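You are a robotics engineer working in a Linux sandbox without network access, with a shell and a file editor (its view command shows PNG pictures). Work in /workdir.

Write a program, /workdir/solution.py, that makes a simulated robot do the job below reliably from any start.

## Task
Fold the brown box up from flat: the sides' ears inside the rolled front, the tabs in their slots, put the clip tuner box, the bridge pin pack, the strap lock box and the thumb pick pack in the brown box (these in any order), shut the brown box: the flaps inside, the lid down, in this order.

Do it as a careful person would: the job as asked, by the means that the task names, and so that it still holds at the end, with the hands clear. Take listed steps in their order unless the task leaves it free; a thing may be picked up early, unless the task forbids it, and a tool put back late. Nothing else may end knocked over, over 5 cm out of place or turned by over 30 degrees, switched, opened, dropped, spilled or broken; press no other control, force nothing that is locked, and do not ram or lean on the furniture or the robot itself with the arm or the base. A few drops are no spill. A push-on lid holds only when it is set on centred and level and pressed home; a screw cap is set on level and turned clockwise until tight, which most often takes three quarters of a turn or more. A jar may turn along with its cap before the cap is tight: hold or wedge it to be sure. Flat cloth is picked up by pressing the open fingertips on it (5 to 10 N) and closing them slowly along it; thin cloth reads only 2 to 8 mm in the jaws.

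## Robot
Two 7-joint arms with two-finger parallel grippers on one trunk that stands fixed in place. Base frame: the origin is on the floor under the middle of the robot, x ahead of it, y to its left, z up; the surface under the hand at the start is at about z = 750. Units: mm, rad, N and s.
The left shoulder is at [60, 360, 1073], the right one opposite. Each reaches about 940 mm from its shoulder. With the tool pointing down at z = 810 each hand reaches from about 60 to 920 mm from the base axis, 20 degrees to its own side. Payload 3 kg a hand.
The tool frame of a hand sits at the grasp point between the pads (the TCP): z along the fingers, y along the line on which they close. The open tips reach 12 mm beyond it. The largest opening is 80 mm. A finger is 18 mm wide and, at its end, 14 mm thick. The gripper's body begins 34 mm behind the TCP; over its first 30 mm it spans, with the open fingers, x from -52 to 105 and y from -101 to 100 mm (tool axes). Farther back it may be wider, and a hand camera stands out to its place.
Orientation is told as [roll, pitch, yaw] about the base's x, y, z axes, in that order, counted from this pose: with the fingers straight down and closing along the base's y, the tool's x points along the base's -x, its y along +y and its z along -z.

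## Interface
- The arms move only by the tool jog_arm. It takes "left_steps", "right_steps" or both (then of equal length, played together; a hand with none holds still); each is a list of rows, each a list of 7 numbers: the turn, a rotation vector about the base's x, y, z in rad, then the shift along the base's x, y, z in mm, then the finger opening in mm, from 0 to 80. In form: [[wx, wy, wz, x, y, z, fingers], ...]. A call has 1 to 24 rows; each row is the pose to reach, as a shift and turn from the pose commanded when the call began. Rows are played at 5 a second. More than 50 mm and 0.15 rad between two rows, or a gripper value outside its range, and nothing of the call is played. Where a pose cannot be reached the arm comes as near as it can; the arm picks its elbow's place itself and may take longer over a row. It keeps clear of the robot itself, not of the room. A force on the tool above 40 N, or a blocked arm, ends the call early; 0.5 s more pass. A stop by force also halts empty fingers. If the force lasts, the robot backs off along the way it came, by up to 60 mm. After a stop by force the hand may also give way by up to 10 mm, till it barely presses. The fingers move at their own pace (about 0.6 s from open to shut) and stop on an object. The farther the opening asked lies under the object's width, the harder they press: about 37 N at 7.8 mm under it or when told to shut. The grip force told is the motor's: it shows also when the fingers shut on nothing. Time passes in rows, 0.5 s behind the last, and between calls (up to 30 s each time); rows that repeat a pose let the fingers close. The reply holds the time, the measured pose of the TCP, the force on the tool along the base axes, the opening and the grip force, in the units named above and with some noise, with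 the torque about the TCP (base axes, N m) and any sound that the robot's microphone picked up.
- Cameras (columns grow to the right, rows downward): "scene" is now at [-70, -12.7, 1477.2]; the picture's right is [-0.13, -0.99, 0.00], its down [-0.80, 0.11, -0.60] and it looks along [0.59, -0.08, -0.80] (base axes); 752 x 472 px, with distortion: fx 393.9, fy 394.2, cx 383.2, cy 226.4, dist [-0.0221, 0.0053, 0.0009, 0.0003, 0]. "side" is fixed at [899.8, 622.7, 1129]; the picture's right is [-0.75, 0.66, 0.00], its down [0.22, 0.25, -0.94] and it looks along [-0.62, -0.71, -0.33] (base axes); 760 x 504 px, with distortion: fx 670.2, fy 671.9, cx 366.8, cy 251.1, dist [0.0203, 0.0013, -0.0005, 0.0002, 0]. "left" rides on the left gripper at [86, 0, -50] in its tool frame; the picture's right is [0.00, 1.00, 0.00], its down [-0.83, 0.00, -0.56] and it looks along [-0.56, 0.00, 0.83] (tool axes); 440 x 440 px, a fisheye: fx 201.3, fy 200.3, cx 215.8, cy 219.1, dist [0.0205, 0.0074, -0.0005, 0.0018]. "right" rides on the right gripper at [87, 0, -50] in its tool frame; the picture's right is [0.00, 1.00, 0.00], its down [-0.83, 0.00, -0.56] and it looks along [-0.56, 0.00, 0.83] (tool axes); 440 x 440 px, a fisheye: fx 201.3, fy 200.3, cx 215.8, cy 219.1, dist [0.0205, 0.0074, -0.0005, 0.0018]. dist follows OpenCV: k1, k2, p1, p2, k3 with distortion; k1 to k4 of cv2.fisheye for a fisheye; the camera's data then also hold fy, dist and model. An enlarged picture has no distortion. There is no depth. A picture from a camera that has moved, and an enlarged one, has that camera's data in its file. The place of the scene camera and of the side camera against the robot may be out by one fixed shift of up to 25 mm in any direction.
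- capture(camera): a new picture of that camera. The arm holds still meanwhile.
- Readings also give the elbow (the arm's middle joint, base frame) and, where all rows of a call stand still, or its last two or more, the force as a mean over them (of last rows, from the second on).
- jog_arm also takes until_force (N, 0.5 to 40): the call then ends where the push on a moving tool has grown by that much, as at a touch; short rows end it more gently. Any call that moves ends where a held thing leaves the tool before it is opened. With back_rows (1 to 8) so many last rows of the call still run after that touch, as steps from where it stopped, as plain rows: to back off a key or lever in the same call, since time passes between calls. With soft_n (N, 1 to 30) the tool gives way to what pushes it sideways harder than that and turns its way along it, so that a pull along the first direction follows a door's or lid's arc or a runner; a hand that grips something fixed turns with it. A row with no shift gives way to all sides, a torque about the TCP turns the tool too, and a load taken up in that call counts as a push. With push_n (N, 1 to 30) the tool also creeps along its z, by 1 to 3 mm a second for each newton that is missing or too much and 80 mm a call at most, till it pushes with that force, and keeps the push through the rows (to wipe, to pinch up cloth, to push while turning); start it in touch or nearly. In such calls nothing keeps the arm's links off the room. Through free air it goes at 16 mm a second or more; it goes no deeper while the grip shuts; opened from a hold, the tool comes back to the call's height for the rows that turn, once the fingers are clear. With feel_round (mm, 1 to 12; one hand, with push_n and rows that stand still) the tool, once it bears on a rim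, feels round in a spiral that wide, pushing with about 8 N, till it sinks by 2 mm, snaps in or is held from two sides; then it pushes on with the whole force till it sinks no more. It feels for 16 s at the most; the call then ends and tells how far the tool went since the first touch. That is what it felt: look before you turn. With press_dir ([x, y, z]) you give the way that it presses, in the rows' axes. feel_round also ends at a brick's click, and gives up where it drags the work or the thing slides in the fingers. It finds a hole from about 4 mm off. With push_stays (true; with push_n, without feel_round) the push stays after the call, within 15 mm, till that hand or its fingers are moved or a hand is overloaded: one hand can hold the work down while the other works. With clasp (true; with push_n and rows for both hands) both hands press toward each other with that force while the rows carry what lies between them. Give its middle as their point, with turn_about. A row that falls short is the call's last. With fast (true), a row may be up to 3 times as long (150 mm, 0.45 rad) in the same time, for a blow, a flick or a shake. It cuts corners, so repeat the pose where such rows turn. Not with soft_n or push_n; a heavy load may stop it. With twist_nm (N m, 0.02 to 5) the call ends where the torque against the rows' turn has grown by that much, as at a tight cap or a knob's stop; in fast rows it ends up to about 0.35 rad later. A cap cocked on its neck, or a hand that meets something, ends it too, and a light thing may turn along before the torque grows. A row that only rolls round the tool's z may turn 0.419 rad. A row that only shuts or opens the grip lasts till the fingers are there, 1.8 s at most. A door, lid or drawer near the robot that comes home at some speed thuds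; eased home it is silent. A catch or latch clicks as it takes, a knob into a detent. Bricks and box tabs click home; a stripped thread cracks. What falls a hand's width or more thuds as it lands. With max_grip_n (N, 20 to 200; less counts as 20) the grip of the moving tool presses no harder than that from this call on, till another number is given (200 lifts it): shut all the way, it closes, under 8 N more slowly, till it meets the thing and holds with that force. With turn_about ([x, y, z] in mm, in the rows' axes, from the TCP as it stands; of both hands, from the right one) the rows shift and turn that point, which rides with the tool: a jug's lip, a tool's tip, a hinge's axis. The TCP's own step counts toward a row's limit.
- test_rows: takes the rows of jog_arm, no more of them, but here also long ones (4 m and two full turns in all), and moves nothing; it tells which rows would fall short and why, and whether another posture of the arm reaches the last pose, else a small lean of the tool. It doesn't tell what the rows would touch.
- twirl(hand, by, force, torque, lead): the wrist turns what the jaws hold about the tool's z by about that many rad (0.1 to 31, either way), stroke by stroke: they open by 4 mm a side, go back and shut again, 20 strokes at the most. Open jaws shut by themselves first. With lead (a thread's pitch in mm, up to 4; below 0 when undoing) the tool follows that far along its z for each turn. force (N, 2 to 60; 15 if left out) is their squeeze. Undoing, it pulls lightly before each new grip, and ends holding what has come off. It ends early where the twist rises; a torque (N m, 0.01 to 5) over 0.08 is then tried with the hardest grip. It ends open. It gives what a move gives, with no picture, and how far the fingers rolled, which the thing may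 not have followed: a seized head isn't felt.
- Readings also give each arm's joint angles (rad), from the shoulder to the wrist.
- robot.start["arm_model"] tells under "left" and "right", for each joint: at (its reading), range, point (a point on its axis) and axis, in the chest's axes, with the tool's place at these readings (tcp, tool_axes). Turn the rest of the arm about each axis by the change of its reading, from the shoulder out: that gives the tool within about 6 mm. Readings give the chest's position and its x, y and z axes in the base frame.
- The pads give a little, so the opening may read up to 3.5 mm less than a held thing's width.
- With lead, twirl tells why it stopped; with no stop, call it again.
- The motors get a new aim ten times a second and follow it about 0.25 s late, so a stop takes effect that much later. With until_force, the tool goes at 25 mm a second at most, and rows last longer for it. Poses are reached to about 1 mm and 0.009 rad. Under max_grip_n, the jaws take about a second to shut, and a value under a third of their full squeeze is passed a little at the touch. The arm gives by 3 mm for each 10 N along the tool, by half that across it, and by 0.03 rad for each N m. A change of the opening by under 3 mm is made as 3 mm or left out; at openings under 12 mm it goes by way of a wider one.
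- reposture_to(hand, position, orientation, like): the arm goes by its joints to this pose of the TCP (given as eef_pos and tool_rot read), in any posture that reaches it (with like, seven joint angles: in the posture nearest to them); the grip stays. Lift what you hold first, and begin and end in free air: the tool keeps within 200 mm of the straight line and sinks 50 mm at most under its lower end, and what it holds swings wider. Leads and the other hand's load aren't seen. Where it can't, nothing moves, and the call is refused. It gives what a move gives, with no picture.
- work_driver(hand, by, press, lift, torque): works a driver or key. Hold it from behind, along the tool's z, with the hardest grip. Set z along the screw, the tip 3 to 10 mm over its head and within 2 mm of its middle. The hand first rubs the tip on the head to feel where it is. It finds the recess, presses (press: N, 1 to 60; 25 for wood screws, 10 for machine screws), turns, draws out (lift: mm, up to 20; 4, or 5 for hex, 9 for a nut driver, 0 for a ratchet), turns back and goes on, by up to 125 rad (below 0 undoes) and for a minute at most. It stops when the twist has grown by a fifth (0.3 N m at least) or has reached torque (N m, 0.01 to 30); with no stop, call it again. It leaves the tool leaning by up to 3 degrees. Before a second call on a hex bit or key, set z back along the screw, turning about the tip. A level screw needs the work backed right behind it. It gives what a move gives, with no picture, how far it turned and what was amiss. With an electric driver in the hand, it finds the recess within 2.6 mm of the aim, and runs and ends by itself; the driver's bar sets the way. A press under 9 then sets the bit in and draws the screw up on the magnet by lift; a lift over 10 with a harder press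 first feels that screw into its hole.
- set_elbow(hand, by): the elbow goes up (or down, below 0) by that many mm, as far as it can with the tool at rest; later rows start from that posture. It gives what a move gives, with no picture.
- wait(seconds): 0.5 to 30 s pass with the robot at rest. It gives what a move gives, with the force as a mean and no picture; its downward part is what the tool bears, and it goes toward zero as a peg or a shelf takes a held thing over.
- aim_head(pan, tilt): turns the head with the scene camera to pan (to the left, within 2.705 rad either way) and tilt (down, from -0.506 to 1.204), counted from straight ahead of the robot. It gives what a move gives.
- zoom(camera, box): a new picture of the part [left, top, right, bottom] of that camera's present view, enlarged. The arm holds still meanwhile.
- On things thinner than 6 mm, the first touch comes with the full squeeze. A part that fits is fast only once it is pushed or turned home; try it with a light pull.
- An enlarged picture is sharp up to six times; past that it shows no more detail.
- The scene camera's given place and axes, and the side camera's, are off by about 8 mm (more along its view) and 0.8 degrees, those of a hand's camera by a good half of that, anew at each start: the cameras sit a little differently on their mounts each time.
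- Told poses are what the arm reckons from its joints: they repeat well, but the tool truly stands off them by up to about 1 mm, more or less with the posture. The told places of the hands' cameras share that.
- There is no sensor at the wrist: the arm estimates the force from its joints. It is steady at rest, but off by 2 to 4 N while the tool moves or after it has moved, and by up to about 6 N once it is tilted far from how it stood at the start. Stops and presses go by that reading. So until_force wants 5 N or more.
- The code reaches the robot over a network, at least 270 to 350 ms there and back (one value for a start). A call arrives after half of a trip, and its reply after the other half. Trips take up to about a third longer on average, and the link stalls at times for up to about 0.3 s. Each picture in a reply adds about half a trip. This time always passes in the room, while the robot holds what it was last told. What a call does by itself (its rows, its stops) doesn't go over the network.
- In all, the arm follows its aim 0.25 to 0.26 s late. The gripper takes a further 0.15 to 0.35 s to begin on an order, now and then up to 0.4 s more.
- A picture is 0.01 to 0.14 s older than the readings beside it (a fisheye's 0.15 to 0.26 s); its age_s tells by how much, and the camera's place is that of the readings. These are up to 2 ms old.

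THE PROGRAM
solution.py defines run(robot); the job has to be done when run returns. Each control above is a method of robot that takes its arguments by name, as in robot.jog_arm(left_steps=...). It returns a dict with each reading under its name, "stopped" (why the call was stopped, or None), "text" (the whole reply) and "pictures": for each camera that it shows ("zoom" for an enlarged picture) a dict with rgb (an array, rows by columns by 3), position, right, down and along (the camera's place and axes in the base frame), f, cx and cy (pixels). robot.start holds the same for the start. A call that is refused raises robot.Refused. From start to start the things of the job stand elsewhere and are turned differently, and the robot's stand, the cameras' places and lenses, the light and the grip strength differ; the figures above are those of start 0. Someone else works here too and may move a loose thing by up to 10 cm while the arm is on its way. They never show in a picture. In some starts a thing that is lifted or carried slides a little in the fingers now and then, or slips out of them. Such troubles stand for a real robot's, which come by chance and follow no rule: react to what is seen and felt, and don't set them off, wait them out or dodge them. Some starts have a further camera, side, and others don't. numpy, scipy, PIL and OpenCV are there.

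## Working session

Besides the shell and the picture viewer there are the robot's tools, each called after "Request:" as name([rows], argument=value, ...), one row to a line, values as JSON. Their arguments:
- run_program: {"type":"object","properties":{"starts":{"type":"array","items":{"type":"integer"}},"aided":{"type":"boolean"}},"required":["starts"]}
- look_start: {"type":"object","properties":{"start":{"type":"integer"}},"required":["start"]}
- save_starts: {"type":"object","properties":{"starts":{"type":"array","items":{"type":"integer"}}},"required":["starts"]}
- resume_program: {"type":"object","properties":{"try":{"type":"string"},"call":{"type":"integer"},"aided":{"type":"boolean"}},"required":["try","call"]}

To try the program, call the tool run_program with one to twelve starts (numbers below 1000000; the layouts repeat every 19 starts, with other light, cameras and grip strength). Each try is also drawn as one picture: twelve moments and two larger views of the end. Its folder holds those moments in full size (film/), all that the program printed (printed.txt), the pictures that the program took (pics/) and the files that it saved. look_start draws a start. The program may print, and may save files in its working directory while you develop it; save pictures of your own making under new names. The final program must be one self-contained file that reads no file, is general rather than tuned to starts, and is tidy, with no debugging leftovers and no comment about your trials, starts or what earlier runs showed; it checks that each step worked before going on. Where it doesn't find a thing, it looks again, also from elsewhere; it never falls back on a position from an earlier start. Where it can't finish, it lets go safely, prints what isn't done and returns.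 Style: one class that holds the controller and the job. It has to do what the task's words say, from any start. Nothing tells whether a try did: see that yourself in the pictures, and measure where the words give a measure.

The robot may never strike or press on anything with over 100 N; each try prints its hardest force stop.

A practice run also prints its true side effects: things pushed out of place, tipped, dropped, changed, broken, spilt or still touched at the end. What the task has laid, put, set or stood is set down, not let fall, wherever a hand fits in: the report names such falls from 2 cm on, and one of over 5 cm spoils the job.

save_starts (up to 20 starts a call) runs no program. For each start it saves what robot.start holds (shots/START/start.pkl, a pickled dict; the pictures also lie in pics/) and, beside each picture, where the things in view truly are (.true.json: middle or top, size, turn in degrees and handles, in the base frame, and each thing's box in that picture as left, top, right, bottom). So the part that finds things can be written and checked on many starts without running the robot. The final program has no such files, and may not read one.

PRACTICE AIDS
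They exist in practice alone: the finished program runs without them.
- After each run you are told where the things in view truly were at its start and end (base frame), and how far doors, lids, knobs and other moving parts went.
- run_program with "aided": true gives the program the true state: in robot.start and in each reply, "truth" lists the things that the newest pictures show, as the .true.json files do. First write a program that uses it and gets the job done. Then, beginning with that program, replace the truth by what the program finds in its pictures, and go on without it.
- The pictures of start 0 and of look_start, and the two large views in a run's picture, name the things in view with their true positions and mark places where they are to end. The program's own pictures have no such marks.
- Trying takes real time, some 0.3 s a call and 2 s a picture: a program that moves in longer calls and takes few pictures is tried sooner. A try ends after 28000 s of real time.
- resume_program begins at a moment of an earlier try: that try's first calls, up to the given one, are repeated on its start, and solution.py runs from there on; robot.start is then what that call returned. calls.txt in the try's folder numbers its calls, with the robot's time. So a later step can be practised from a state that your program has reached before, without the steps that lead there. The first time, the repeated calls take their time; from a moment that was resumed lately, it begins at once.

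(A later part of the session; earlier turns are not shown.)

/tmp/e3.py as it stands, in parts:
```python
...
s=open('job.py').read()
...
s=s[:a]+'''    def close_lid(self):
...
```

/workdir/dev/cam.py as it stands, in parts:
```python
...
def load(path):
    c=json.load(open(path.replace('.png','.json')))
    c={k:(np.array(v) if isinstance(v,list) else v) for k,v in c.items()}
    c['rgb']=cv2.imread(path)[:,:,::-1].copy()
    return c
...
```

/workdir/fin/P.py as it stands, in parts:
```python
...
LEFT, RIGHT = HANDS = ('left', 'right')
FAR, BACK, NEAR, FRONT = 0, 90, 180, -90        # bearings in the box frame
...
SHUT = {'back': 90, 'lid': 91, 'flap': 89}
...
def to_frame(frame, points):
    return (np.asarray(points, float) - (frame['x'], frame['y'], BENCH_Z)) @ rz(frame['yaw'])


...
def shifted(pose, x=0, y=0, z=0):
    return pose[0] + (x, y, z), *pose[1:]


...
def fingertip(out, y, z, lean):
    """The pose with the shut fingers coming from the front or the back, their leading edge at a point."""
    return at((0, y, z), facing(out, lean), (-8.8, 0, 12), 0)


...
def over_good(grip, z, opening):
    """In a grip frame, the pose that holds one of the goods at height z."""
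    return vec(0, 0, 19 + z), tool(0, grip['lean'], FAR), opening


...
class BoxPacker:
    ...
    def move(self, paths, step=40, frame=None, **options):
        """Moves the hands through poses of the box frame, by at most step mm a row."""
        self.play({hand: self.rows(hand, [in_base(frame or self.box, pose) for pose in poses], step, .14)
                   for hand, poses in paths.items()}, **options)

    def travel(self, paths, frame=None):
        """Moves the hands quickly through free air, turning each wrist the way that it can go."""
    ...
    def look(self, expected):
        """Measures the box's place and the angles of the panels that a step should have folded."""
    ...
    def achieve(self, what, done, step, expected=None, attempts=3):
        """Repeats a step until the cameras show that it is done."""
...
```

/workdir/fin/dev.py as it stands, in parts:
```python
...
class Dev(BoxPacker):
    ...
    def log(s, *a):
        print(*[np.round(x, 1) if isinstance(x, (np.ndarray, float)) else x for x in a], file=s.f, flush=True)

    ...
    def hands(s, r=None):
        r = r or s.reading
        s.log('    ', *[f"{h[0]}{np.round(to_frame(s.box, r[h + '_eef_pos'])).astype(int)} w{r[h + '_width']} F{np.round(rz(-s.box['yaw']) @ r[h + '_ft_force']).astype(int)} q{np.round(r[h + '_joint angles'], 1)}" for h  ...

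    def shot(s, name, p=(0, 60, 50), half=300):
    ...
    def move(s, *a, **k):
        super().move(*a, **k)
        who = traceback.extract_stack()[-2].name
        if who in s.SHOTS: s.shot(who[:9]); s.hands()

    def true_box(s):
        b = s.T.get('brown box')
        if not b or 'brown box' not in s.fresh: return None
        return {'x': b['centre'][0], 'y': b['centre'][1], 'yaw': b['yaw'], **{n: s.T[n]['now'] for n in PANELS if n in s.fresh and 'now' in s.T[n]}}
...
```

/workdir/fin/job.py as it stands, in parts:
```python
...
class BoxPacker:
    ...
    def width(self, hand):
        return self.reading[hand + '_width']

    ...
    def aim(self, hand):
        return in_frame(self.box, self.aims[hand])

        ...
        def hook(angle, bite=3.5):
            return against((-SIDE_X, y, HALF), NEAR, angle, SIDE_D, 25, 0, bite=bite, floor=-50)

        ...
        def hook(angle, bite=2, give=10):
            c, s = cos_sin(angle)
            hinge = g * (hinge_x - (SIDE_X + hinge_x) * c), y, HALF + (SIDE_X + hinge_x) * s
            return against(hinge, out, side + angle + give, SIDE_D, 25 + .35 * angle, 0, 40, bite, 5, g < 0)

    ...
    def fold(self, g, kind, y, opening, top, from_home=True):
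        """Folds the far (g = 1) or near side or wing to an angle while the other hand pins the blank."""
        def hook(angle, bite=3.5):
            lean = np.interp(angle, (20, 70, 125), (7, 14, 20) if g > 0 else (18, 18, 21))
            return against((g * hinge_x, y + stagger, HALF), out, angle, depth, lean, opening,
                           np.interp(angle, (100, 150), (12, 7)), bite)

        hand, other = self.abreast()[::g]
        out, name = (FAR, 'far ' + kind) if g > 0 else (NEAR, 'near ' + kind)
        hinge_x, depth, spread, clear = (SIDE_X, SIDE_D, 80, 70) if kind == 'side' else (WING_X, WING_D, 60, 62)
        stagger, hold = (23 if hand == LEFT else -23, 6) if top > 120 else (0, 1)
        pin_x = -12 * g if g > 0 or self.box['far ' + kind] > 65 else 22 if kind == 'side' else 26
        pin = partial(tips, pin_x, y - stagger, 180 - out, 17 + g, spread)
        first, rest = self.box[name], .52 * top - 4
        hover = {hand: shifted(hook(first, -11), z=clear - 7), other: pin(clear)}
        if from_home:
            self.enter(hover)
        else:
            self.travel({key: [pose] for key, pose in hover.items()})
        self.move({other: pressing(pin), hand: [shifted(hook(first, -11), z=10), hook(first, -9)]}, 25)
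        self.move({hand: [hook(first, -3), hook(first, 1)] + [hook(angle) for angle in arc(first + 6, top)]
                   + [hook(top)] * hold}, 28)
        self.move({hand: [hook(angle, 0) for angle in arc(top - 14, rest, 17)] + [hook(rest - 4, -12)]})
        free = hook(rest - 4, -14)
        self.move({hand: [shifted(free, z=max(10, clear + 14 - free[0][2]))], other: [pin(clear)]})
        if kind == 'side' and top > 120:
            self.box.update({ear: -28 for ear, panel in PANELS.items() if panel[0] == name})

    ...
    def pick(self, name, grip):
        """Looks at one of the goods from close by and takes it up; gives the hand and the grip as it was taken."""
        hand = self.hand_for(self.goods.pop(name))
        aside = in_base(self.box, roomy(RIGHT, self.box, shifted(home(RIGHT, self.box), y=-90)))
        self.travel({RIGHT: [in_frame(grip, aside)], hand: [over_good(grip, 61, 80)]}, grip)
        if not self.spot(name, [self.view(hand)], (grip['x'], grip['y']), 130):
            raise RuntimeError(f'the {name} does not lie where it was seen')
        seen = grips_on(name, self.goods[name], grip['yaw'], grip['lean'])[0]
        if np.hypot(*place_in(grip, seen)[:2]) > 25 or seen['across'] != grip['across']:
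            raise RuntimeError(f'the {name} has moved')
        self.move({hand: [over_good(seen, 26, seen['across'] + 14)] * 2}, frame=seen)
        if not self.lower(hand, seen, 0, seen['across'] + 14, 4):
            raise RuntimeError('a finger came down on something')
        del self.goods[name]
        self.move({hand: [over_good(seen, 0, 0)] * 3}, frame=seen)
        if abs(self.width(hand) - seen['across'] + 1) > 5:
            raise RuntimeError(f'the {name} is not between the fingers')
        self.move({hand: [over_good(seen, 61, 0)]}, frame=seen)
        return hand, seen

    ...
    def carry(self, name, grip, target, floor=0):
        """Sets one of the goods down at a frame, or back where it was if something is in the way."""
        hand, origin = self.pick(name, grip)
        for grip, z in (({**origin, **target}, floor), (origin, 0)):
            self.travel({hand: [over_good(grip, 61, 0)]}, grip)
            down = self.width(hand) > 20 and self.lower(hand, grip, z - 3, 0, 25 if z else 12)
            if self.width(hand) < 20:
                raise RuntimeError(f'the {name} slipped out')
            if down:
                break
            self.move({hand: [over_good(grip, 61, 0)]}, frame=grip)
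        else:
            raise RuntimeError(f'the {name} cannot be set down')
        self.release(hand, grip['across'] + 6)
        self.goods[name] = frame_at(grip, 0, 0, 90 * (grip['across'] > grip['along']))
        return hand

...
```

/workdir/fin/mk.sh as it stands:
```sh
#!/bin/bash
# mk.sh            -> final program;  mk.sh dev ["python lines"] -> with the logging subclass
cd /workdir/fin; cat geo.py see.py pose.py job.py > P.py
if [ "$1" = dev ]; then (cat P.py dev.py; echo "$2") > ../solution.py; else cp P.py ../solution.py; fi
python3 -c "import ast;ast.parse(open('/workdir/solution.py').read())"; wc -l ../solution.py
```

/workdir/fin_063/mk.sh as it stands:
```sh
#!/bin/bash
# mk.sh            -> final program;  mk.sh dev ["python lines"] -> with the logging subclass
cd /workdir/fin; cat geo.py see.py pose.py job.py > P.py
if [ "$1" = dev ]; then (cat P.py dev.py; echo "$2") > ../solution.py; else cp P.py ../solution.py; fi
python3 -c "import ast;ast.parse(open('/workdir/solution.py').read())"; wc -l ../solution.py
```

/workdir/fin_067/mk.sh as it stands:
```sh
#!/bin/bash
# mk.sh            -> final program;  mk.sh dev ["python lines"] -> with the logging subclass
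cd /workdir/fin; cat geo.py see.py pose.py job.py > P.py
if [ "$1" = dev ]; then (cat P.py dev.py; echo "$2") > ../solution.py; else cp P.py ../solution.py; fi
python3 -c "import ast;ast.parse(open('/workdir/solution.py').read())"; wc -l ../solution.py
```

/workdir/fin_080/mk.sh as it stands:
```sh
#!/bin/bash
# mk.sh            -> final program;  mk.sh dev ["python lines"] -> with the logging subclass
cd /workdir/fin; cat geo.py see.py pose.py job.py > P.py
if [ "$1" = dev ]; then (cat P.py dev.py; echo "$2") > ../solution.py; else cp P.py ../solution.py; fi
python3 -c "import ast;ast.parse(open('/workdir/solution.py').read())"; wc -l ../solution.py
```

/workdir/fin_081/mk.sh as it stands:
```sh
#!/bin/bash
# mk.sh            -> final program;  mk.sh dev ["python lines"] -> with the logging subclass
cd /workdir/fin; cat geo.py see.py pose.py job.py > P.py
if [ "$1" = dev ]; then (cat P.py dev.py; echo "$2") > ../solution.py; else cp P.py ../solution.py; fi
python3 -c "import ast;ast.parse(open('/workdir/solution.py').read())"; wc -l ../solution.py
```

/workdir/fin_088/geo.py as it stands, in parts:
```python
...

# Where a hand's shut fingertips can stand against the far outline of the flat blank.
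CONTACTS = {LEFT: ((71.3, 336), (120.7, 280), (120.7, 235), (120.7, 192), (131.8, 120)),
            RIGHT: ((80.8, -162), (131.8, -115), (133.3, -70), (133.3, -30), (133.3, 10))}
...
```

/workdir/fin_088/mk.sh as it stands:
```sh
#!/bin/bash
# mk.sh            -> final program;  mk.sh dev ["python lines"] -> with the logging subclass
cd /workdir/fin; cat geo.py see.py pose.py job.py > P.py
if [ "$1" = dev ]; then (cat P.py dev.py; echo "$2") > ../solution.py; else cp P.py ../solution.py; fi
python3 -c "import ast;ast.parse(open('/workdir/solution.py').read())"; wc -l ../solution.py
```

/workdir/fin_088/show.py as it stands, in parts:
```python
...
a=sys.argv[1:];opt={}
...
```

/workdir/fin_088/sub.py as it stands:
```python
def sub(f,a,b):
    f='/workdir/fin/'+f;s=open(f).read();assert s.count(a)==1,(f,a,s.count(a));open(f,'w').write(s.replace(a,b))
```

Request:
resume_program(try="088_start15", call=333, aided=true)

```text
start 15: the program ran to its end; ended at 754 s after 32 calls; force stops 1, the hardest at 45 N; side effects: none; picture: runs/092_start15/film.png
truly, at the start (base frame, mm): brown box middle [527.0, -47.0, 751.0], turned 13.0 degrees; clip tuner box middle [432.0, -263.0, 759.0], turned -83.0 degrees; brown box inside top [527.0, -46.0, 753.0], turned 13.0 degrees; bridge pin pack middle [434.0, 388.0, 758.0], turned 17.0 degrees; strap lock box middle [591.0, -343.0, 759.0], turned -127.0 degrees; thumb pick pack middle [574.0, 342.0, 758.0], turned -75.0 degrees; cross screwdriver middle [695.0, 270.0, 765.0], turned -97.0 degrees; brown box right lid wing middle [558.0, 197.0, 751.0], turned to 0.0 degrees (shut 90.0, open 0.0); brown box left front ear middle [462.0, -183.0, 751.0], turned to -0.0 degrees (shut 90.0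, open 0.0); brown box right back ear middle [593.0, 87.0, 751.0], turned to 0.0 degrees (shut 90.0, open 0.0); largest hex key middle [777.0, 280.0, 765.0], turned to -0.0 degrees (shut 0.0, open 180.0); brown box inner wall middle [566.0, -216.0, 751.0], turned to 0.0 degrees (shut 90.0, open 0.0); brown box wall top middle [560.0, -189.0, 751.0], turned to -0.0 degrees (shut 90.0, open 0.0); brown box lid middle [477.0, 175.0, 751.0], turned to 0.0 degrees (shut 90.0, open 0.0); second hex key middle [783.0, 286.0, 765.0], turned to -0.0 degrees (shut 0.0, open 180.0); brown box front wall middle [553.0, -161.0, 751.0], turned to -0.0 degrees (shut 90.0, open 0.0)
truly, at the end (base frame, mm): brown box middle [465.0, -91.0, 751.0], turned 1.0 degrees; clip tuner box middle [441.0, -127.0, 762.0], turned -177.0 degrees; brown box inside top [465.0, -89.0, 753.0], turned 1.0 degrees; bridge pin pack middle [502.0, -121.0, 761.0], turned 91.0 degrees; strap lock box middle [493.0, -71.0, 762.0], turned -174.0 degrees; thumb pick pack middle [422.0, -79.0, 761.0], turned -88.0 degrees; brown box wall top middle [466.0, -180.0, 802.0], turned to 85.0 degrees (shut 90.0, open 0.0); brown box front wall middle [466.0, -183.0, 777.0], turned to 89.4 degrees (shut 90.0, open 0.0); brown box inner wall middle [466.0, -176.0, 777.0], turned to 94.2 degrees (shut 90.0, open 0.0); brown box right side middle [534.0, -90.0, 777.0], turned to 89.2 degrees (shut 90.0, open 0.0); cross screwdriver middle [695.0, 270.0, 765.0], turned -97.0 degrees; brown box lid flap middle [464.0, -17.0, 964.0], turned to 59.8 degrees (shut 90.0, open 0.0); brown box left side middle [395.0, -92.0, 777.0], turned to 88.9 degrees (shut 90.0, open 0.0); brown box right lid wing middle [527.0, 0.0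, 872.0], turned to 92.1 degrees (shut 90.0, open 0.0); brown box lid middle [463.0, 18.0, 873.0], turned to 54.8 degrees (shut 90.0, open 0.0); rusty stripped screw middle [709.0, 419.0, 753.0], turned 39.0 degrees
truly, parts that move: brown box right lid wing turns from 90 (shut) to 0 (open) degrees: 0 at the start, 0 to 93.2 on the way, 92.1 at the end; brown box left front ear turns from 90 (shut) to 0 (open) degrees: -0 at the start, -0 to -0 on the way, -0 at the end; brown box right back ear turns from 90 (shut) to 0 (open) degrees: 0 at the start, 0 to 100.7 on the way, 90.2 at the end; largest hex key turns from 0 (shut) to 180 (open) degrees: -0 at the start, -0 to -0 on the way, -0 at the end; brown box inner wall turns from 90 (shut) to 0 (open) degrees: 0 at the start, 0 to 94.8 on the way, 94.2 at the end; brown box wall top turns from 90 (shut) to 0 (open) degrees: -0 at the start, -0 to 85.8 on the way, 85 at the end; brown box lid turns from 90 (shut) to 0 (open) degrees: 0 at the start, 0 to 56.8 on the way, 54.8 at the end; second hex key turns from 0 (shut) to 180 (open) degrees: -0 at the start, -0 to -0 on the way, -0 at the end
Trouble while trying to swing the lid over: stopped in row 18 (left hand): the force on the tool passed its limit at 45 N (the readings are from after the stop); the commanded pose is now the measured one
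Not done: shutting the box (could not swing the lid over).
```

```bash
cd /workdir/fin; python3 show.py - | cut -c1-220
```

```text
== 092_start15
resumed loosely ['raise the lid 32,6']
 695.7 at(102,-78,1.8) moved(3,-9,1.8) err(1.5,-0.8,-0.2) ba=34 li=49/52 fl=47/64 q0.83 F2,1 
  shot 1 swing_cre fr=89 to=85 in=94 ba=36 li=51 fs=90 fw=93 fbe=90 nw=87 nbe=93 [-2.  1.  1.] 0.0
     l[ -1 164  48] w0.0 F[-4  2 -4] q[-1.   1.3  1.   2.4 -1.4  0.2 -0.5] r[   0 -107   36] w0.0 F[2 2 1] q[ 2.  -1.1 -2.1  2.5 -1.3  0.5 -0.6]
  ! 732.0 swing_creased_lid:1449 stopped in row 18 (left hand): the force on the tool passed its limit at 45 N (the reading
     l[ 4 81 90] w9.7 F[-1  2 -2] q[-0.7  1.2  1.1  2.3 -1.4  0.3 -0.2] r[   2 -121   33] w0.0 F[2 1 0] q[ 2.  -1.1 -2.1  2.5 -1.3  0.5 -0.6]
  TROUBLE stopped in row 18 (left hand): the force on the tool passed its limit at 45 N (t
     l[ 4 81 90] w9.7 F[-1  2 -2] q[-0.7  1.2  1.1  2.3 -1.4  0.3 -0.2] r[   2 -121   33] w0.0 F[2 1 0] q[ 2.  -1.1 -2.1  2.5 -1.3  0.5 -0.6]
  shot 2 trouble fr=90 to=85 in=94 ba=72 li=57 fs=89 fw=92 fbe=91 nw=86 nbe=105 [ -2. -13.   1.] 1.0
 743.4 at(100,-90,1.1) moved(0,-13,1.1) err(2.2,0.5,0.0) ba=45 li=56 fl=53/60 q0.96 F5,4 
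  shot 3 end fr=89 to=85 in=94 li=55 fl=60 fs=89 fw=92 ns=89 [-2. -0.  1.] 0.0
END 753.8 6
```

View /tmp/v.png

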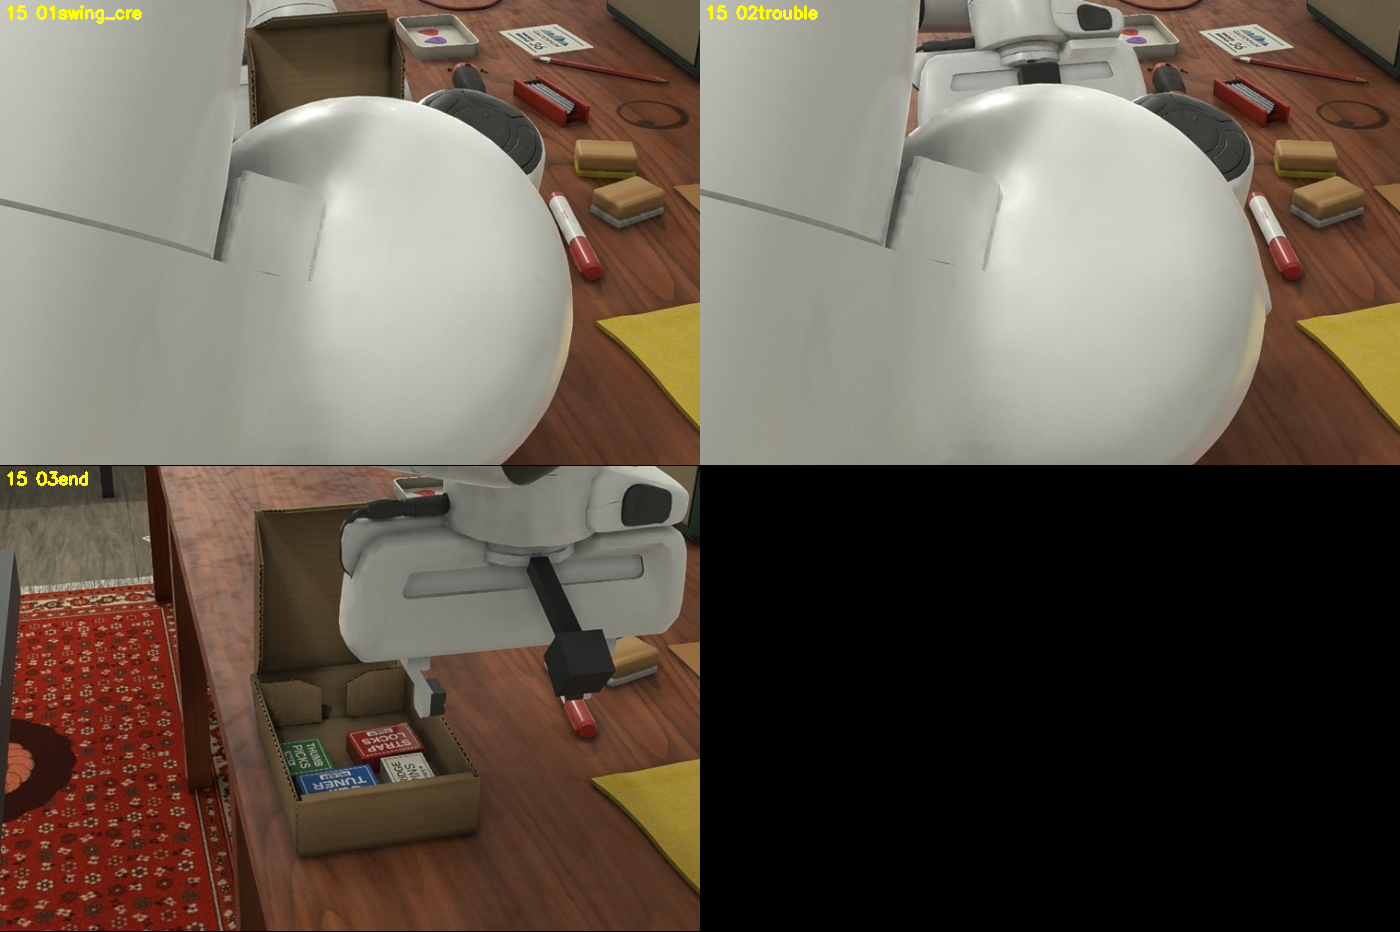

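```bash
cd /workdir/fin; cat > /tmp/x.py <<'E'
Dev.SRC='088_start15'; Dev.SHOTS=('close_lid','sw','push_lid_home'); Dev.PRE=lambda s: s.look(SHUT)
Dev.achieve.__defaults__=(None,1)
def sw(self):
        top = partial(on_top, astride=False)
        self.travel({LEFT: [fingertip(BACK, 290, 50, 45)], RIGHT: [fingertip(FRONT, -120, 80, 30)]})
        self.move({LEFT: [fingertip(BACK, 150, 45, 45)], RIGHT: [fingertip(FRONT, -110, 32, 30), fingertip(FRONT, -93, 30, 30)]}, 25)
        for y in (122, 112, 105, 98, 92): self.move({LEFT: [fingertip(BACK, y, 45, 45)]}, 8)
        self.move({LEFT: [fingertip(BACK, 92, 50, 45)]}, 8)
        self.move({LEFT: [top(142, 42, 8)]}, 8)
        self.move({LEFT: [top(142, 40, 30)]}, 8)
        self.move({LEFT: [top(144, 32)]}, 8)
        self.move({RIGHT: [fingertip(FRONT, -130, 35, 30), fingertip(FRONT, -170, 72, 17)]}, 35)
        return top
Dev.swing_creased_lid=sw
E
./mk.sh dev "$(cat /tmp/x.py)"
```

```text
1654 ../solution.py
```

Request:
resume_program(try="088_start15", call=333, aided=true)

```text
start 15: the program ran to its end; ended at 756 s after 42 calls; force stops 1, the hardest at 44 N; side effects: none; picture: runs/093_start15/film.png
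truly, at the start (base frame, mm): brown box middle [527.0, -47.0, 751.0], turned 13.0 degrees; clip tuner box middle [432.0, -263.0, 759.0], turned -83.0 degrees; brown box inside top [527.0, -46.0, 753.0], turned 13.0 degrees; bridge pin pack middle [434.0, 388.0, 758.0], turned 17.0 degrees; strap lock box middle [591.0, -343.0, 759.0], turned -127.0 degrees; thumb pick pack middle [574.0, 342.0, 758.0], turned -75.0 degrees; cross screwdriver middle [695.0, 270.0, 765.0], turned -97.0 degrees; brown box right lid wing middle [558.0, 197.0, 751.0], turned to 0.0 degrees (shut 90.0, open 0.0); brown box left front ear middle [462.0, -183.0, 751.0], turned to -0.0 degrees (shut 90.0, open 0.0); brown box right back ear middle [593.0, 87.0, 751.0], turned to 0.0 degrees (shut 90.0, open 0.0); largest hex key middle [777.0, 280.0, 765.0], turned to -0.0 degrees (shut 0.0, open 180.0); brown box inner wall middle [566.0, -216.0, 751.0], turned to 0.0 degrees (shut 90.0, open 0.0); brown box wall top middle [560.0, -189.0, 751.0], turned to -0.0 degrees (shut 90.0, open 0.0); brown box lid middle [477.0, 175.0, 751.0], turned to 0.0 degrees (shut 90.0, open 0.0); second hex key middle [783.0, 286.0, 765.0], turned to -0.0 degrees (shut 0.0, open 180.0); brown box front wall middle [553.0, -161.0, 751.0], turned to -0.0 degrees (shut 90.0, open 0.0)
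truly, at the end (base frame, mm): brown box middle [470.0, -91.0, 751.0], turned 2.0 degrees; clip tuner box middle [446.0, -127.0, 762.0], turned -176.0 degrees; brown box inside top [470.0, -89.0, 753.0], turned 2.0 degrees; bridge pin pack middle [507.0, -120.0, 761.0], turned 93.0 degrees; strap lock box middle [497.0, -70.0, 762.0], turned -174.0 degrees; thumb pick pack middle [426.0, -80.0, 761.0], turned -86.0 degrees; brown box wall top middle [473.0, -180.0, 802.0], turned to 85.2 degrees (shut 90.0, open 0.0); brown box front wall middle [473.0, -183.0, 777.0], turned to 89.4 degrees (shut 90.0, open 0.0); brown box inner wall middle [473.0, -176.0, 777.0], turned to 94.0 degrees (shut 90.0, open 0.0); brown box lid flap middle [468.0, -46.0, 957.0], turned to 63.9 degrees (shut 90.0, open 0.0); brown box right side middle [539.0, -89.0, 777.0], turned to 89.2 degrees (shut 90.0, open 0.0); cross screwdriver middle [695.0, 270.0, 765.0], turned -97.0 degrees; brown box left side middle [400.0, -94.0, 777.0], turned to 88.9 degrees (shut 90.0, open 0.0); brown box right lid wing middle [531.0, -15.0, 870.0], turned to 91.3 degrees (shut 90.0, open 0.0); brown box left lid wing middle [401.0, -20.0, 870.0], turned to 86.6 degrees (shut 90.0, open 0.0); brown box lid middle [466.0, 2.0, 873.0], turned to 56.2 degrees (shut 90.0, open 0.0)
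truly, parts that move: brown box right lid wing turns from 90 (shut) to 0 (open) degrees: 0 at the start, 0 to 93.2 on the way, 91.3 at the end; brown box left front ear turns from 90 (shut) to 0 (open) degrees: -0 at the start, -0 to -0 on the way, -0 at the end; brown box right back ear turns from 90 (shut) to 0 (open) degrees: 0 at the start, 0 to 142 on the way, 90.2 at the end; largest hex key turns from 0 (shut) to 180 (open) degrees: -0 at the start, -0 to -0 on the way, -0 at the end; brown box inner wall turns from 90 (shut) to 0 (open) degrees: 0 at the start, 0 to 94 on the way, 94 at the end; brown box wall top turns from 90 (shut) to 0 (open) degrees: -0 at the start, -0 to 85.3 on the way, 85.2 at the end; brown box lid turns from 90 (shut) to 0 (open) degrees: 0 at the start, 0 to 56.7 on the way, 56.2 at the end; second hex key turns from 0 (shut) to 180 (open) degrees: -0 at the start, -0 to -0 on the way, -0 at the end
Trouble while trying to swing the lid over: stopped in row 2 (left hand): the force on the tool passed its limit at 44 N (the readings are from after the stop); the commanded pose is now the measured one
Not done: shutting the box (could not swing the lid over).
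```

```bash
cd /workdir/fin; python3 show.py - | cut -c1-220 | sed 's/ q\[[^]]*\]//g'
```

```text
== 093_start15
resumed loosely ['raise the lid 32,6']
 695.7 at(102,-78,1.8) moved(3,-8,1.8) err(1.5,-0.8,-0.3) ba=34 li=49/52 fl=47/64 q0.81 F2,1 
  shot 1 sw fr=89 to=85 in=94 ba=37 li=51 fs=90 fw=93 fbe=90 nw=87 nbe=93 [-2.  1.  1.] 0.0
     l[ -1 164  47] w0.0 F[-2  0 -2] r[   0 -107   36] w0.0 F[2 1 0]
  shot 2 sw fr=89 to=85 in=94 ba=54 li=51 fs=90 fw=93 fbe=90 nw=87 nbe=93 [-2.  1.  1.] 0.0
     l[  0 137  47] w0.0 F[-2  3 -2] r[   0 -107   36] w0.0 F[2 1 0]
  shot 3 sw fr=90 to=85 in=94 ba=66 li=51 fs=90 fw=93 fbe=90 nw=87 nbe=93 [-2. -0.  1.] 0.0
     l[  0 128  49] w0.0 F[-3  4  2] r[   0 -107   37] w0.0 F[2 0 0]
  shot 4 sw fr=90 to=85 in=94 ba=74 li=51 fs=90 fw=93 fbe=90 nw=87 nbe=93 [-2. -0.  1.] 0.0
     l[ -1 121  52] w0.0 F[-4  4 10] r[   0 -107   37] w0.0 F[2 0 0]
  shot 5 sw fr=90 to=85 in=94 ba=83 li=51 fs=90 fw=93 fbe=90 nw=87 nbe=93 [-2. -0.  1.] 0.0
     l[  0 113  53] w0.0 F[-2  4 14] r[   0 -107   37] w0.0 F[ 2 -1  0]
  shot 6 sw fr=90 to=85 in=94 ba=90 li=51 fl=64 fw=93 fbe=90 nw=87 nbe=93 [-2. -0.  1.] 0.0
     l[  0 107  54] w0.0 F[-1  2 12] r[   0 -107   37] w0.0 F[ 2 -1  0]
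  shot 7 sw fr=90 to=85 in=94 ba=90 li=51 fl=64 fw=93 fbe=90 nw=87 nbe=93 [-2. -0.  1.] 0.0
     l[  0 107  54] w0.0 F[-1  2  3] r[   0 -107   37] w0.0 F[ 2 -1  0]
  shot 8 sw fr=90 to=85 in=94 ba=91 li=54 fl=64 fw=93 fbe=114 nw=87 nbe=114 [ 0. -5. 10.] 0.0
     l[ 1 95 73] w0.0 F[-3 22  0] r[   1 -114   36] w0.0 F[  2 -16  -1]
  shot 9 sw fr=91 to=85 in=94 ba=92 li=51 fl=64 fw=92 fbe=142 nw=87 nbe=142 [  1. -10.  18.] -1.0
     l[ 3 82 89] w0.0 F[-2 37  6] r[   2 -120   34] w0.0 F[  2 -32  -6]
  ! 735.0 sw:1651 stopped in row 2 (left hand): the force on the tool passed its limit at 44 N (the readings
     l[ 3 80 91] w0.8 F[-4  0 -4] r[   2 -121   34] w0.0 F[2 1 0]
  TROUBLE stopped in row 2 (left hand): the force on the tool passed its limit at 44 N (th
     l[ 3 80 91] w0.8 F[-4  0 -4] r[   2 -121   34] w0.0 F[2 1 0]
  shot 10 trouble fr=89 to=85 in=94 ba=72 li=57 fs=89 fw=91 fbe=92 nw=87 nbe=106 [  1. -13.   1.] 0.0
 744.5 at(105,-91,2.4) moved(3,-13,0.6) err(1.5,0.1,0.3) ba=57 li=49/56 fl=53/64 q0.92 F38,33 
  shot 11 end fr=89 to=85 in=94 li=56 fl=64 fs=89 fw=91 ns=89 nw=87 [-2. -0.  1.] 0.0
END 755.0 6
```

```bash
cd /workdir/fin; cat > /tmp/x.py <<'E'
Dev.SRC='088_start15'; Dev.SHOTS=('close_lid','sw','push_lid_home'); Dev.PRE=lambda s: s.look(SHUT)
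Dev.achieve.__defaults__=(None,1)
def sw(self):
        top = partial(on_top, astride=False)
        self.travel({LEFT: [fingertip(BACK, 290, 56, 43)], RIGHT: [fingertip(FRONT, -120, 80, 30)]})
        self.move({LEFT: [fingertip(BACK, 150, 53, 43)], RIGHT: [fingertip(FRONT, -110, 32, 30), fingertip(FRONT, -93, 30, 30)]}, 25)
        for y,z in ((110,53),(95,53),(86,61),(70,73)): self.move({LEFT: [fingertip(BACK, y, z, 43)]}, 8)
        self.move({LEFT: [top(144, 32)]}, 8)
        self.move({RIGHT: [fingertip(FRONT, -130, 35, 30), fingertip(FRONT, -170, 72, 17)]}, 35)
        return top
Dev.swing_creased_lid=sw
E
./mk.sh dev "$(cat /tmp/x.py)"
```

```text
1651 ../solution.py
```

Request:
resume_program(try="088_start15", call=333, aided=true)

```text
start 15: the program ran to its end; ended at 765 s after 47 calls; force stops 0; side effects: none; picture: runs/094_start15/film.png
truly, at the start (base frame, mm): brown box middle [527.0, -47.0, 751.0], turned 13.0 degrees; clip tuner box middle [432.0, -263.0, 759.0], turned -83.0 degrees; brown box inside top [527.0, -46.0, 753.0], turned 13.0 degrees; bridge pin pack middle [434.0, 388.0, 758.0], turned 17.0 degrees; strap lock box middle [591.0, -343.0, 759.0], turned -127.0 degrees; thumb pick pack middle [574.0, 342.0, 758.0], turned -75.0 degrees; cross screwdriver middle [695.0, 270.0, 765.0], turned -97.0 degrees; brown box right lid wing middle [558.0, 197.0, 751.0], turned to 0.0 degrees (shut 90.0, open 0.0); brown box left front ear middle [462.0, -183.0, 751.0], turned to -0.0 degrees (shut 90.0, open 0.0); brown box right back ear middle [593.0, 87.0, 751.0], turned to 0.0 degrees (shut 90.0, open 0.0); largest hex key middle [777.0, 280.0, 765.0], turned to -0.0 degrees (shut 0.0, open 180.0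); brown box inner wall middle [566.0, -216.0, 751.0], turned to 0.0 degrees (shut 90.0, open 0.0); brown box wall top middle [560.0, -189.0, 751.0], turned to -0.0 degrees (shut 90.0, open 0.0); brown box lid middle [477.0, 175.0, 751.0], turned to 0.0 degrees (shut 90.0, open 0.0); second hex key middle [783.0, 286.0, 765.0], turned to -0.0 degrees (shut 0.0, open 180.0); brown box front wall middle [553.0, -161.0, 751.0], turned to -0.0 degrees (shut 90.0, open 0.0)
truly, at the end (base frame, mm): brown box middle [467.0, -75.0, 751.0], turned 1.0 degrees; clip tuner box middle [443.0, -111.0, 762.0], turned -177.0 degrees; brown box inside top [467.0, -74.0, 753.0], turned 1.0 degrees; bridge pin pack middle [504.0, -104.0, 761.0], turned 92.0 degrees; strap lock box middle [495.0, -55.0, 762.0], turned -174.0 degrees; thumb pick pack middle [423.0, -64.0, 761.0], turned -87.0 degrees; brown box wall top middle [469.0, -164.0, 802.0], turned to 85.3 degrees (shut 90.0, open 0.0); brown box front wall middle [469.0, -167.0, 777.0], turned to 89.4 degrees (shut 90.0, open 0.0); brown box inner wall middle [469.0, -160.0, 777.0], turned to 93.9 degrees (shut 90.0, open 0.0); brown box lid flap middle [469.0, -156.0, 776.0], turned to 85.5 degrees (shut 90.0, open 0.0); brown box lid middle [466.0, -68.0, 799.0], turned to 94.2 degrees (shut 90.0, open 0.0); brown box right side middle [536.0, -74.0, 777.0], turned to 89.7 degrees (shut 90.0, open 0.0); brown box right lid wing middle [530.0, -70.0, 779.0], turned to 92.5 degrees (shut 90.0, open 0.0); cross screwdriver middle [695.0, 270.0, 765.0], turned -97.0 degrees; brown box left side middle [397.0, -77.0, 777.0], turned to 89.6 degrees (shut 90.0, open 0.0); brown box left lid wing middle [401.0, -73.0, 779.0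], turned to 87.9 degrees (shut 90.0, open 0.0)
truly, parts that move: brown box right lid wing turns from 90 (shut) to 0 (open) degrees: 0 at the start, 0 to 93.2 on the way, 92.5 at the end; brown box left front ear turns from 90 (shut) to 0 (open) degrees: -0 at the start, -0 to -0 on the way, -0 at the end; brown box right back ear turns from 90 (shut) to 0 (open) degrees: 0 at the start, 0 to 90.6 on the way, 89.4 at the end; largest hex key turns from 0 (shut) to 180 (open) degrees: -0 at the start, -0 to -0 on the way, -0 at the end; brown box inner wall turns from 90 (shut) to 0 (open) degrees: 0 at the start, 0 to 93.9 on the way, 93.9 at the end; brown box wall top turns from 90 (shut) to 0 (open) degrees: -0 at the start, -0 to 85.3 on the way, 85.3 at the end; brown box lid turns from 90 (shut) to 0 (open) degrees: 0 at the start, 0 to 94.2 on the way, 94.2 at the end; second hex key turns from 0 (shut) to 180 (open) degrees: -0 at the start, -0 to -0 on the way, -0 at the end
```

```bash
cd /workdir/fin; python3 show.py - | cut -c1-220 | sed 's/ q\[[^]]*\]//g'
```

```text
== 094_start15
resumed loosely ['raise the lid 32,6']
 695.7 at(102,-78,1.9) moved(3,-8,1.9) err(1.5,-0.8,-0.2) ba=34 li=49/52 fl=47/64 q0.80 F2,1 
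  shot 1 sw fr=89 to=85 in=94 ba=37 li=51 fs=90 fw=93 fbe=90 nw=87 nbe=93 [-1.  2.  1.] -1.0
     l[ -1 164  56] w0.0 F[-1  0 -2] r[   0 -107   36] w0.0 F[2 2 0]
  shot 2 sw fr=90 to=85 in=94 ba=65 li=59 fs=90 fw=93 fbe=91 nw=87 nbe=93 [-2. -0.  1.] 0.0
     l[  0 125  57] w0.0 F[-2  4  0] r[   0 -107   36] w0.0 F[3 1 0]
  shot 3 sw fr=90 to=85 in=94 ba=80 li=58 fs=90 fw=93 fbe=90 nw=87 nbe=93 [-2. -0.  1.] 0.0
     l[  0 110  60] w0.0 F[-4  3  7] r[   0 -107   36] w0.0 F[3 0 0]
  shot 4 sw fr=90 to=85 in=94 ba=87 li=60 fl=64 fw=93 fbe=90 nw=87 nbe=93 [-2.  1.  1.] 0.0
     l[  0 101  64] w0.0 F[-3  3 -3] r[   0 -107   36] w0.0 F[3 1 1]
  shot 5 sw fr=90 to=85 in=94 ba=84 li=66 fl=64 fw=93 fbe=90 nw=87 nbe=93 [-2.  1.  1.] 0.0
     l[ 0 85 76] w0.0 F[-1  1  0] r[   0 -107   36] w0.0 F[3 1 1]
  shot 6 sw fr=89 to=85 in=94 ba=83 li=64 fl=64 fw=93 fbe=89 nw=87 nbe=89 [-2.  1.  1.] 0.0
     l[  0  34 110] w0.0 F[-2  0 -3] r[   0 -106   36] w0.0 F[2 3 0]
  shot 7 sw fr=89 to=85 in=94 ba=83 li=64 fl=64 fw=93 fbe=89 nw=87 nbe=89 [-2.  1.  1.] 0.0
     l[  0  34 110] w0.0 F[-1  0 -3] r[   0 -182   81] w0.0 F[2 2 1]
  shot 8 close_lid to=85 ba=86 li=78 fl=64 fs=90 fw=93 fbe=89 ns=89 nw=87 nbe=89 [-2.  1.  1.] 0.0
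     l[-1 21 89] w0.0 F[-3  1 -4] r[   0 -182   80] w0.0 F[2 1 0]
  shot 9 close_lid fr=89 to=85 in=94 ba=86 li=75 fl=89 fs=90 fw=93 ns=89 nw=87 [-2.  1.  1.] 0.0
     l[ 0 22 92] w0.0 F[-5  4  3] r[ -1 -92  67] w0.0 F[ 1  0 -4]
  shot 10 close_lid fr=89 to=85 in=94 ba=87 li=85 fl=91 fs=90 fw=93 ns=89 nw=88 [-2.  2.  1.] 0.0
     l[ 0 18 79] w0.0 F[-2  1 -2] r[  0 -91  68] w0.0 F[ 0  2 -1]
  shot 11 close_lid to=85 ba=87 li=85 fl=91 fs=90 fw=93 fbe=89 ns=89 nw=88 nbe=89 [-1.  2.  1.] -1.0
     l[ 0 19 79] w0.0 F[-1  1 -2] r[   0 -152  118] w0.0 F[2 2 0]
  shot 12 push_lid_ to=85 ba=88 li=94 fl=86 fs=90 fw=92 fbe=89 ns=90 nw=88 nbe=90 [-1.  3.  1.] -1.0
     l[-1 12 64] w0.0 F[-1  1  1] r[  -1 -152  118] w0.0 F[2 2 0]
  shot 13 push_lid_ fr=89 to=85 in=94 ba=88 li=94 fl=86 fs=90 fw=92 ns=90 nw=88 [-1.  3.  1.] -1.0
     l[ -1  13 145] w0.0 F[-1  4 -3] r[  -1 -152  118] w0.0 F[2 2 0]
 750.7 at(102,-76,1.8) moved(1,2,-0.1) err(2.1,-0.5,0.7) ba=92 li=80/94 fl=89/86 q0.88 F9,4  #373 swing the lid over 90,
 756.4 at(100,-76,1.2) moved(-2,-1,-0.6) err(0.4,-1.3,0.2) ba=91/88 li=89/94 fl=89/86 q0.94 F4,2  #379 press the lid down
  shot 14 end fr=89 to=85 in=94 li=94 fl=86 fs=90 fw=92 ns=90 nw=88 [-0.  1.  1.] 0.0
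END 764.4 8
```

```bash
cd /workdir/fin; cat > /tmp/e4.py <<'E'
from sub import sub
sub('job.py', """        self.travel({LEFT: [fingertip(BACK, 290, 50, 45)], RIGHT: [fingertip(FRONT, -120, 80, 30)]})
        self.move({LEFT: [fingertip(BACK, 150, 45, 45)], RIGHT: [fingertip(FRONT, -110, 32, 30), fingertip(FRONT, -93, 30, 30)]}, 25)
        self.move({LEFT: [fingertip(BACK, y, z, 45) for y, z in ((91, 45), (91, 50))] + [top(142, 42, 8), top(144, 32)]}, 8)
""", """        self.travel({LEFT: [fingertip(BACK, 290, 56, 43)], RIGHT: [fingertip(FRONT, -120, 80, 30)]})
        self.move({LEFT: [fingertip(BACK, 150, 50, 43)], RIGHT: [fingertip(FRONT, y, 30, 30) for y in (-110, -93)]}, 25)
        self.move({LEFT: [fingertip(BACK, y, z, 43) for y, z in ((110, 50), (95, 54), (86, 61), (70, 73))] + [top(144, 32)]}, 8)
""")
sub('job.py', "self.move({hand: [over_good(seen, 61, 0)]}, frame=seen)", "self.move({hand: [over_good(seen, CARRY_Z[hand], 0)]}, frame=seen)")
sub('job.py', "self.travel({hand: [over_good(grip, 61, 0)]}, grip)", "self.travel({hand: [over_good(grip, CARRY_Z[hand], 0)]}, grip)")
sub('job.py', "self.move({hand: [over_good(grip, 61, 0)]}, frame=grip)", "self.move({hand: [over_good(grip, CARRY_Z[hand], 0)]}, frame=grip)")
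sub('geo.py', "\n# Where a hand's shut", "CARRY_Z = {LEFT: 90, RIGHT: 61}                    # the left hand carries over the lid's raised flap\n\n# Where a hand's shut")
sub('job.py', """        first, rest = self.box[name], .52 * top - 4
        hover = {hand: shifted(hook(first, -11), z=clear - 7), other: pin(clear)}
""", """        first, rest, gap = self.box[name], .52 * top - 4, 7.5 if g > 0 else 11
        hover = {hand: shifted(hook(first, -gap), z=clear - 7), other: pin(clear)}
""")
sub('job.py', "[shifted(hook(first, -11), z=10), hook(first, -9)]", "[shifted(hook(first, -gap), z=10), hook(first, 1.5 - gap)]")
sub('dev.py', """        if who in s.SHOTS: s.shot(who[:9]); s.hands()
""", """        if who in s.SHOTS: s.shot(who[:9]); s.hands()
        if who == 'fold_flap' and list(a[0]) == [LEFT] and s.width(LEFT) > 45 and len(a[0][LEFT]) == 1:
            p, axes, _ = s.aim(LEFT); s.shot('flap', p, 120); t = s.T.get('flap')
            s.log('  flap', 'flap' in s.fresh, t and (to_frame(s.box, t['centre']) - p) @ axes)
""")
E
PYTHONPATH=. python3 /tmp/e4.py; python3 - <<'E'
import pickle,numpy as np
Ls=pickle.load(open('/workdir/runs/088_start21/looks.pkl','rb'))
for i,L in enumerate(Ls[:16]):
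    m=[ (v['centre'],v.get('yaw')) for k,v in L['T'].items() if 'cross screw' in k]
    print(i,list(L['expected']),m, {k:round(L['box'][k]) for k in ('x','y','yaw')})
E
python3 show.py 088 21 | head -24 | cut -c1-200; python3 top.py 088_start21 480 760 130 470 0 12
```

```text
0 [] [([645.0, 270.0, 765.0], -97.0)] {'x': 487, 'y': -73, 'yaw': -16}
1 [] [([645.0, 270.0, 765.0], -97.0)] {'x': 487, 'y': -73, 'yaw': -16}
2 [] [([645.0, 270.0, 765.0], -97.0)] {'x': 487, 'y': -73, 'yaw': -16}
3 [] [([612.0, 285.0, 765.0], -136.0)] {'x': 410, 'y': -66, 'yaw': 0}
4 [] [([612.0, 285.0, 765.0], -136.0)] {'x': 410, 'y': -65, 'yaw': 0}
5 ['near side'] [([612.0, 285.0, 765.0], -136.0)] {'x': 412, 'y': -66, 'yaw': 0}
6 [] [([613.0, 284.0, 765.0], -135.0)] {'x': 457, 'y': -64, 'yaw': 1}
7 ['far side'] [([625.0, 274.0, 765.0], -120.0)] {'x': 458, 'y': -64, 'yaw': 1}
8 ['far side'] [([625.0, 274.0, 765.0], -120.0)] {'x': 458, 'y': -64, 'yaw': 1}
9 ['far wing'] [([625.0, 274.0, 765.0], -120.0)] {'x': 460, 'y': -66, 'yaw': 2}
10 ['near wing'] [([625.0, 274.0, 765.0], -120.0)] {'x': 460, 'y': -65, 'yaw': 2}
11 ['near wing', 'far wing'] [([619.0, 276.0, 765.0], -124.0)] {'x': 464, 'y': -65, 'yaw': 3}
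12 ['near side', 'far side'] [([619.0, 276.0, 765.0], -124.0)] {'x': 467, 'y': -65, 'yaw': 4}
13 ['near front ear', 'far front ear'] [([619.0, 276.0, 765.0], -124.0)] {'x': 467, 'y': -70, 'yaw': 4}
14 [] [([619.0, 276.0, 765.0], -124.0)] {'x': 468, 'y': -66, 'yaw': 4}
15 ['front'] [([619.0, 276.0, 765.0], -124.0)] {'x': 470, 'y': -70, 'yaw': 4}
== 088_start21
 24.0 at(170,-73,-16.0) err(0.8,1.1,-0.2) q0.99 F1,3 
  edge 317.3 -0.2 work(464,-62) 4
MARK #11 survey
  park bpp from(-84,405,48) to(-87,412,-74) lean0
  spot bpp True 130 0.84 at(-86,408,139) err(0.5,1.8,2.0) 
 75.8 at(170,-73,-16.1) moved(-0,0,-0.1) err(0.5,1.2,-0.2) q0.98 F3,3 
  park tpp from(-200,295,-24) to(-202,379,16) lean0
  spot tpp True 130 0.83 at(-202,295,64) err(1.8,0.0,-5.0) 
 109.8 at(170,-73,-16.0) moved(0,-0,0.0) err(0.8,0.9,-0.2) q0.98 F2,4 
  park slb from(144,-158,108) to(160,-193,16) lean0
  spot slb True 130 0.79 at(142,-157,109) err(-0.1,3.5,1.0) 
 143.6 at(170,-73,-16.1) moved(-0,0,-0.0) err(0.7,1.0,-0.2) q0.98 F2,4 
  contacts (120.7, 235) (80.8, -162)
  skim 0.6 0.7
 168.8 at(93,-66,0.3) moved(3,-4,0.3) err(1.0,0.4,0.1) q0.96 F2,3  #65 bring the blank to the
  park slb from(171,-236,-2) to(176,-238,90) lean0
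  spot slb True 130 0.78 at(174,-238,-3) err(1.6,-0.9,-2.0) 
 204.0 at(93,-65,0.2) moved(-0,0,-0.0) err(0.8,0.8,0.1) q0.96 F2,3 
 226.7 at(95,-66,0.4) moved(2,-0,0.1) err(1.3,0.3,0.2) ns=30 q0.98 F23,5 q2=-1.57 #88 near side 44
 247.4 at(140,-64,1.7) moved(-6,1,1.3) err(1.3,0.5,-0.5) q0.92 F2,3  #97 push the blank back
 276.6 at(141,-64,1.1) moved(1,1,-0.6) err(2.5,1.4,-0.1) fs=13/15 q0.65 F23,8  #109 far side 16
 301.6 at(141,-64,1.1) moved(-0,-0,-0.0) err(2.1,1.0,-0.1) fs=48/47 q0.62 F6,23  #120 far side 50
 329.2 at(143,-66,1.8) moved(2,-2,0.8) err(1.2,0.4,-0.4) fw=17/17 q0.92 F21,5  #132 far wing 18
```

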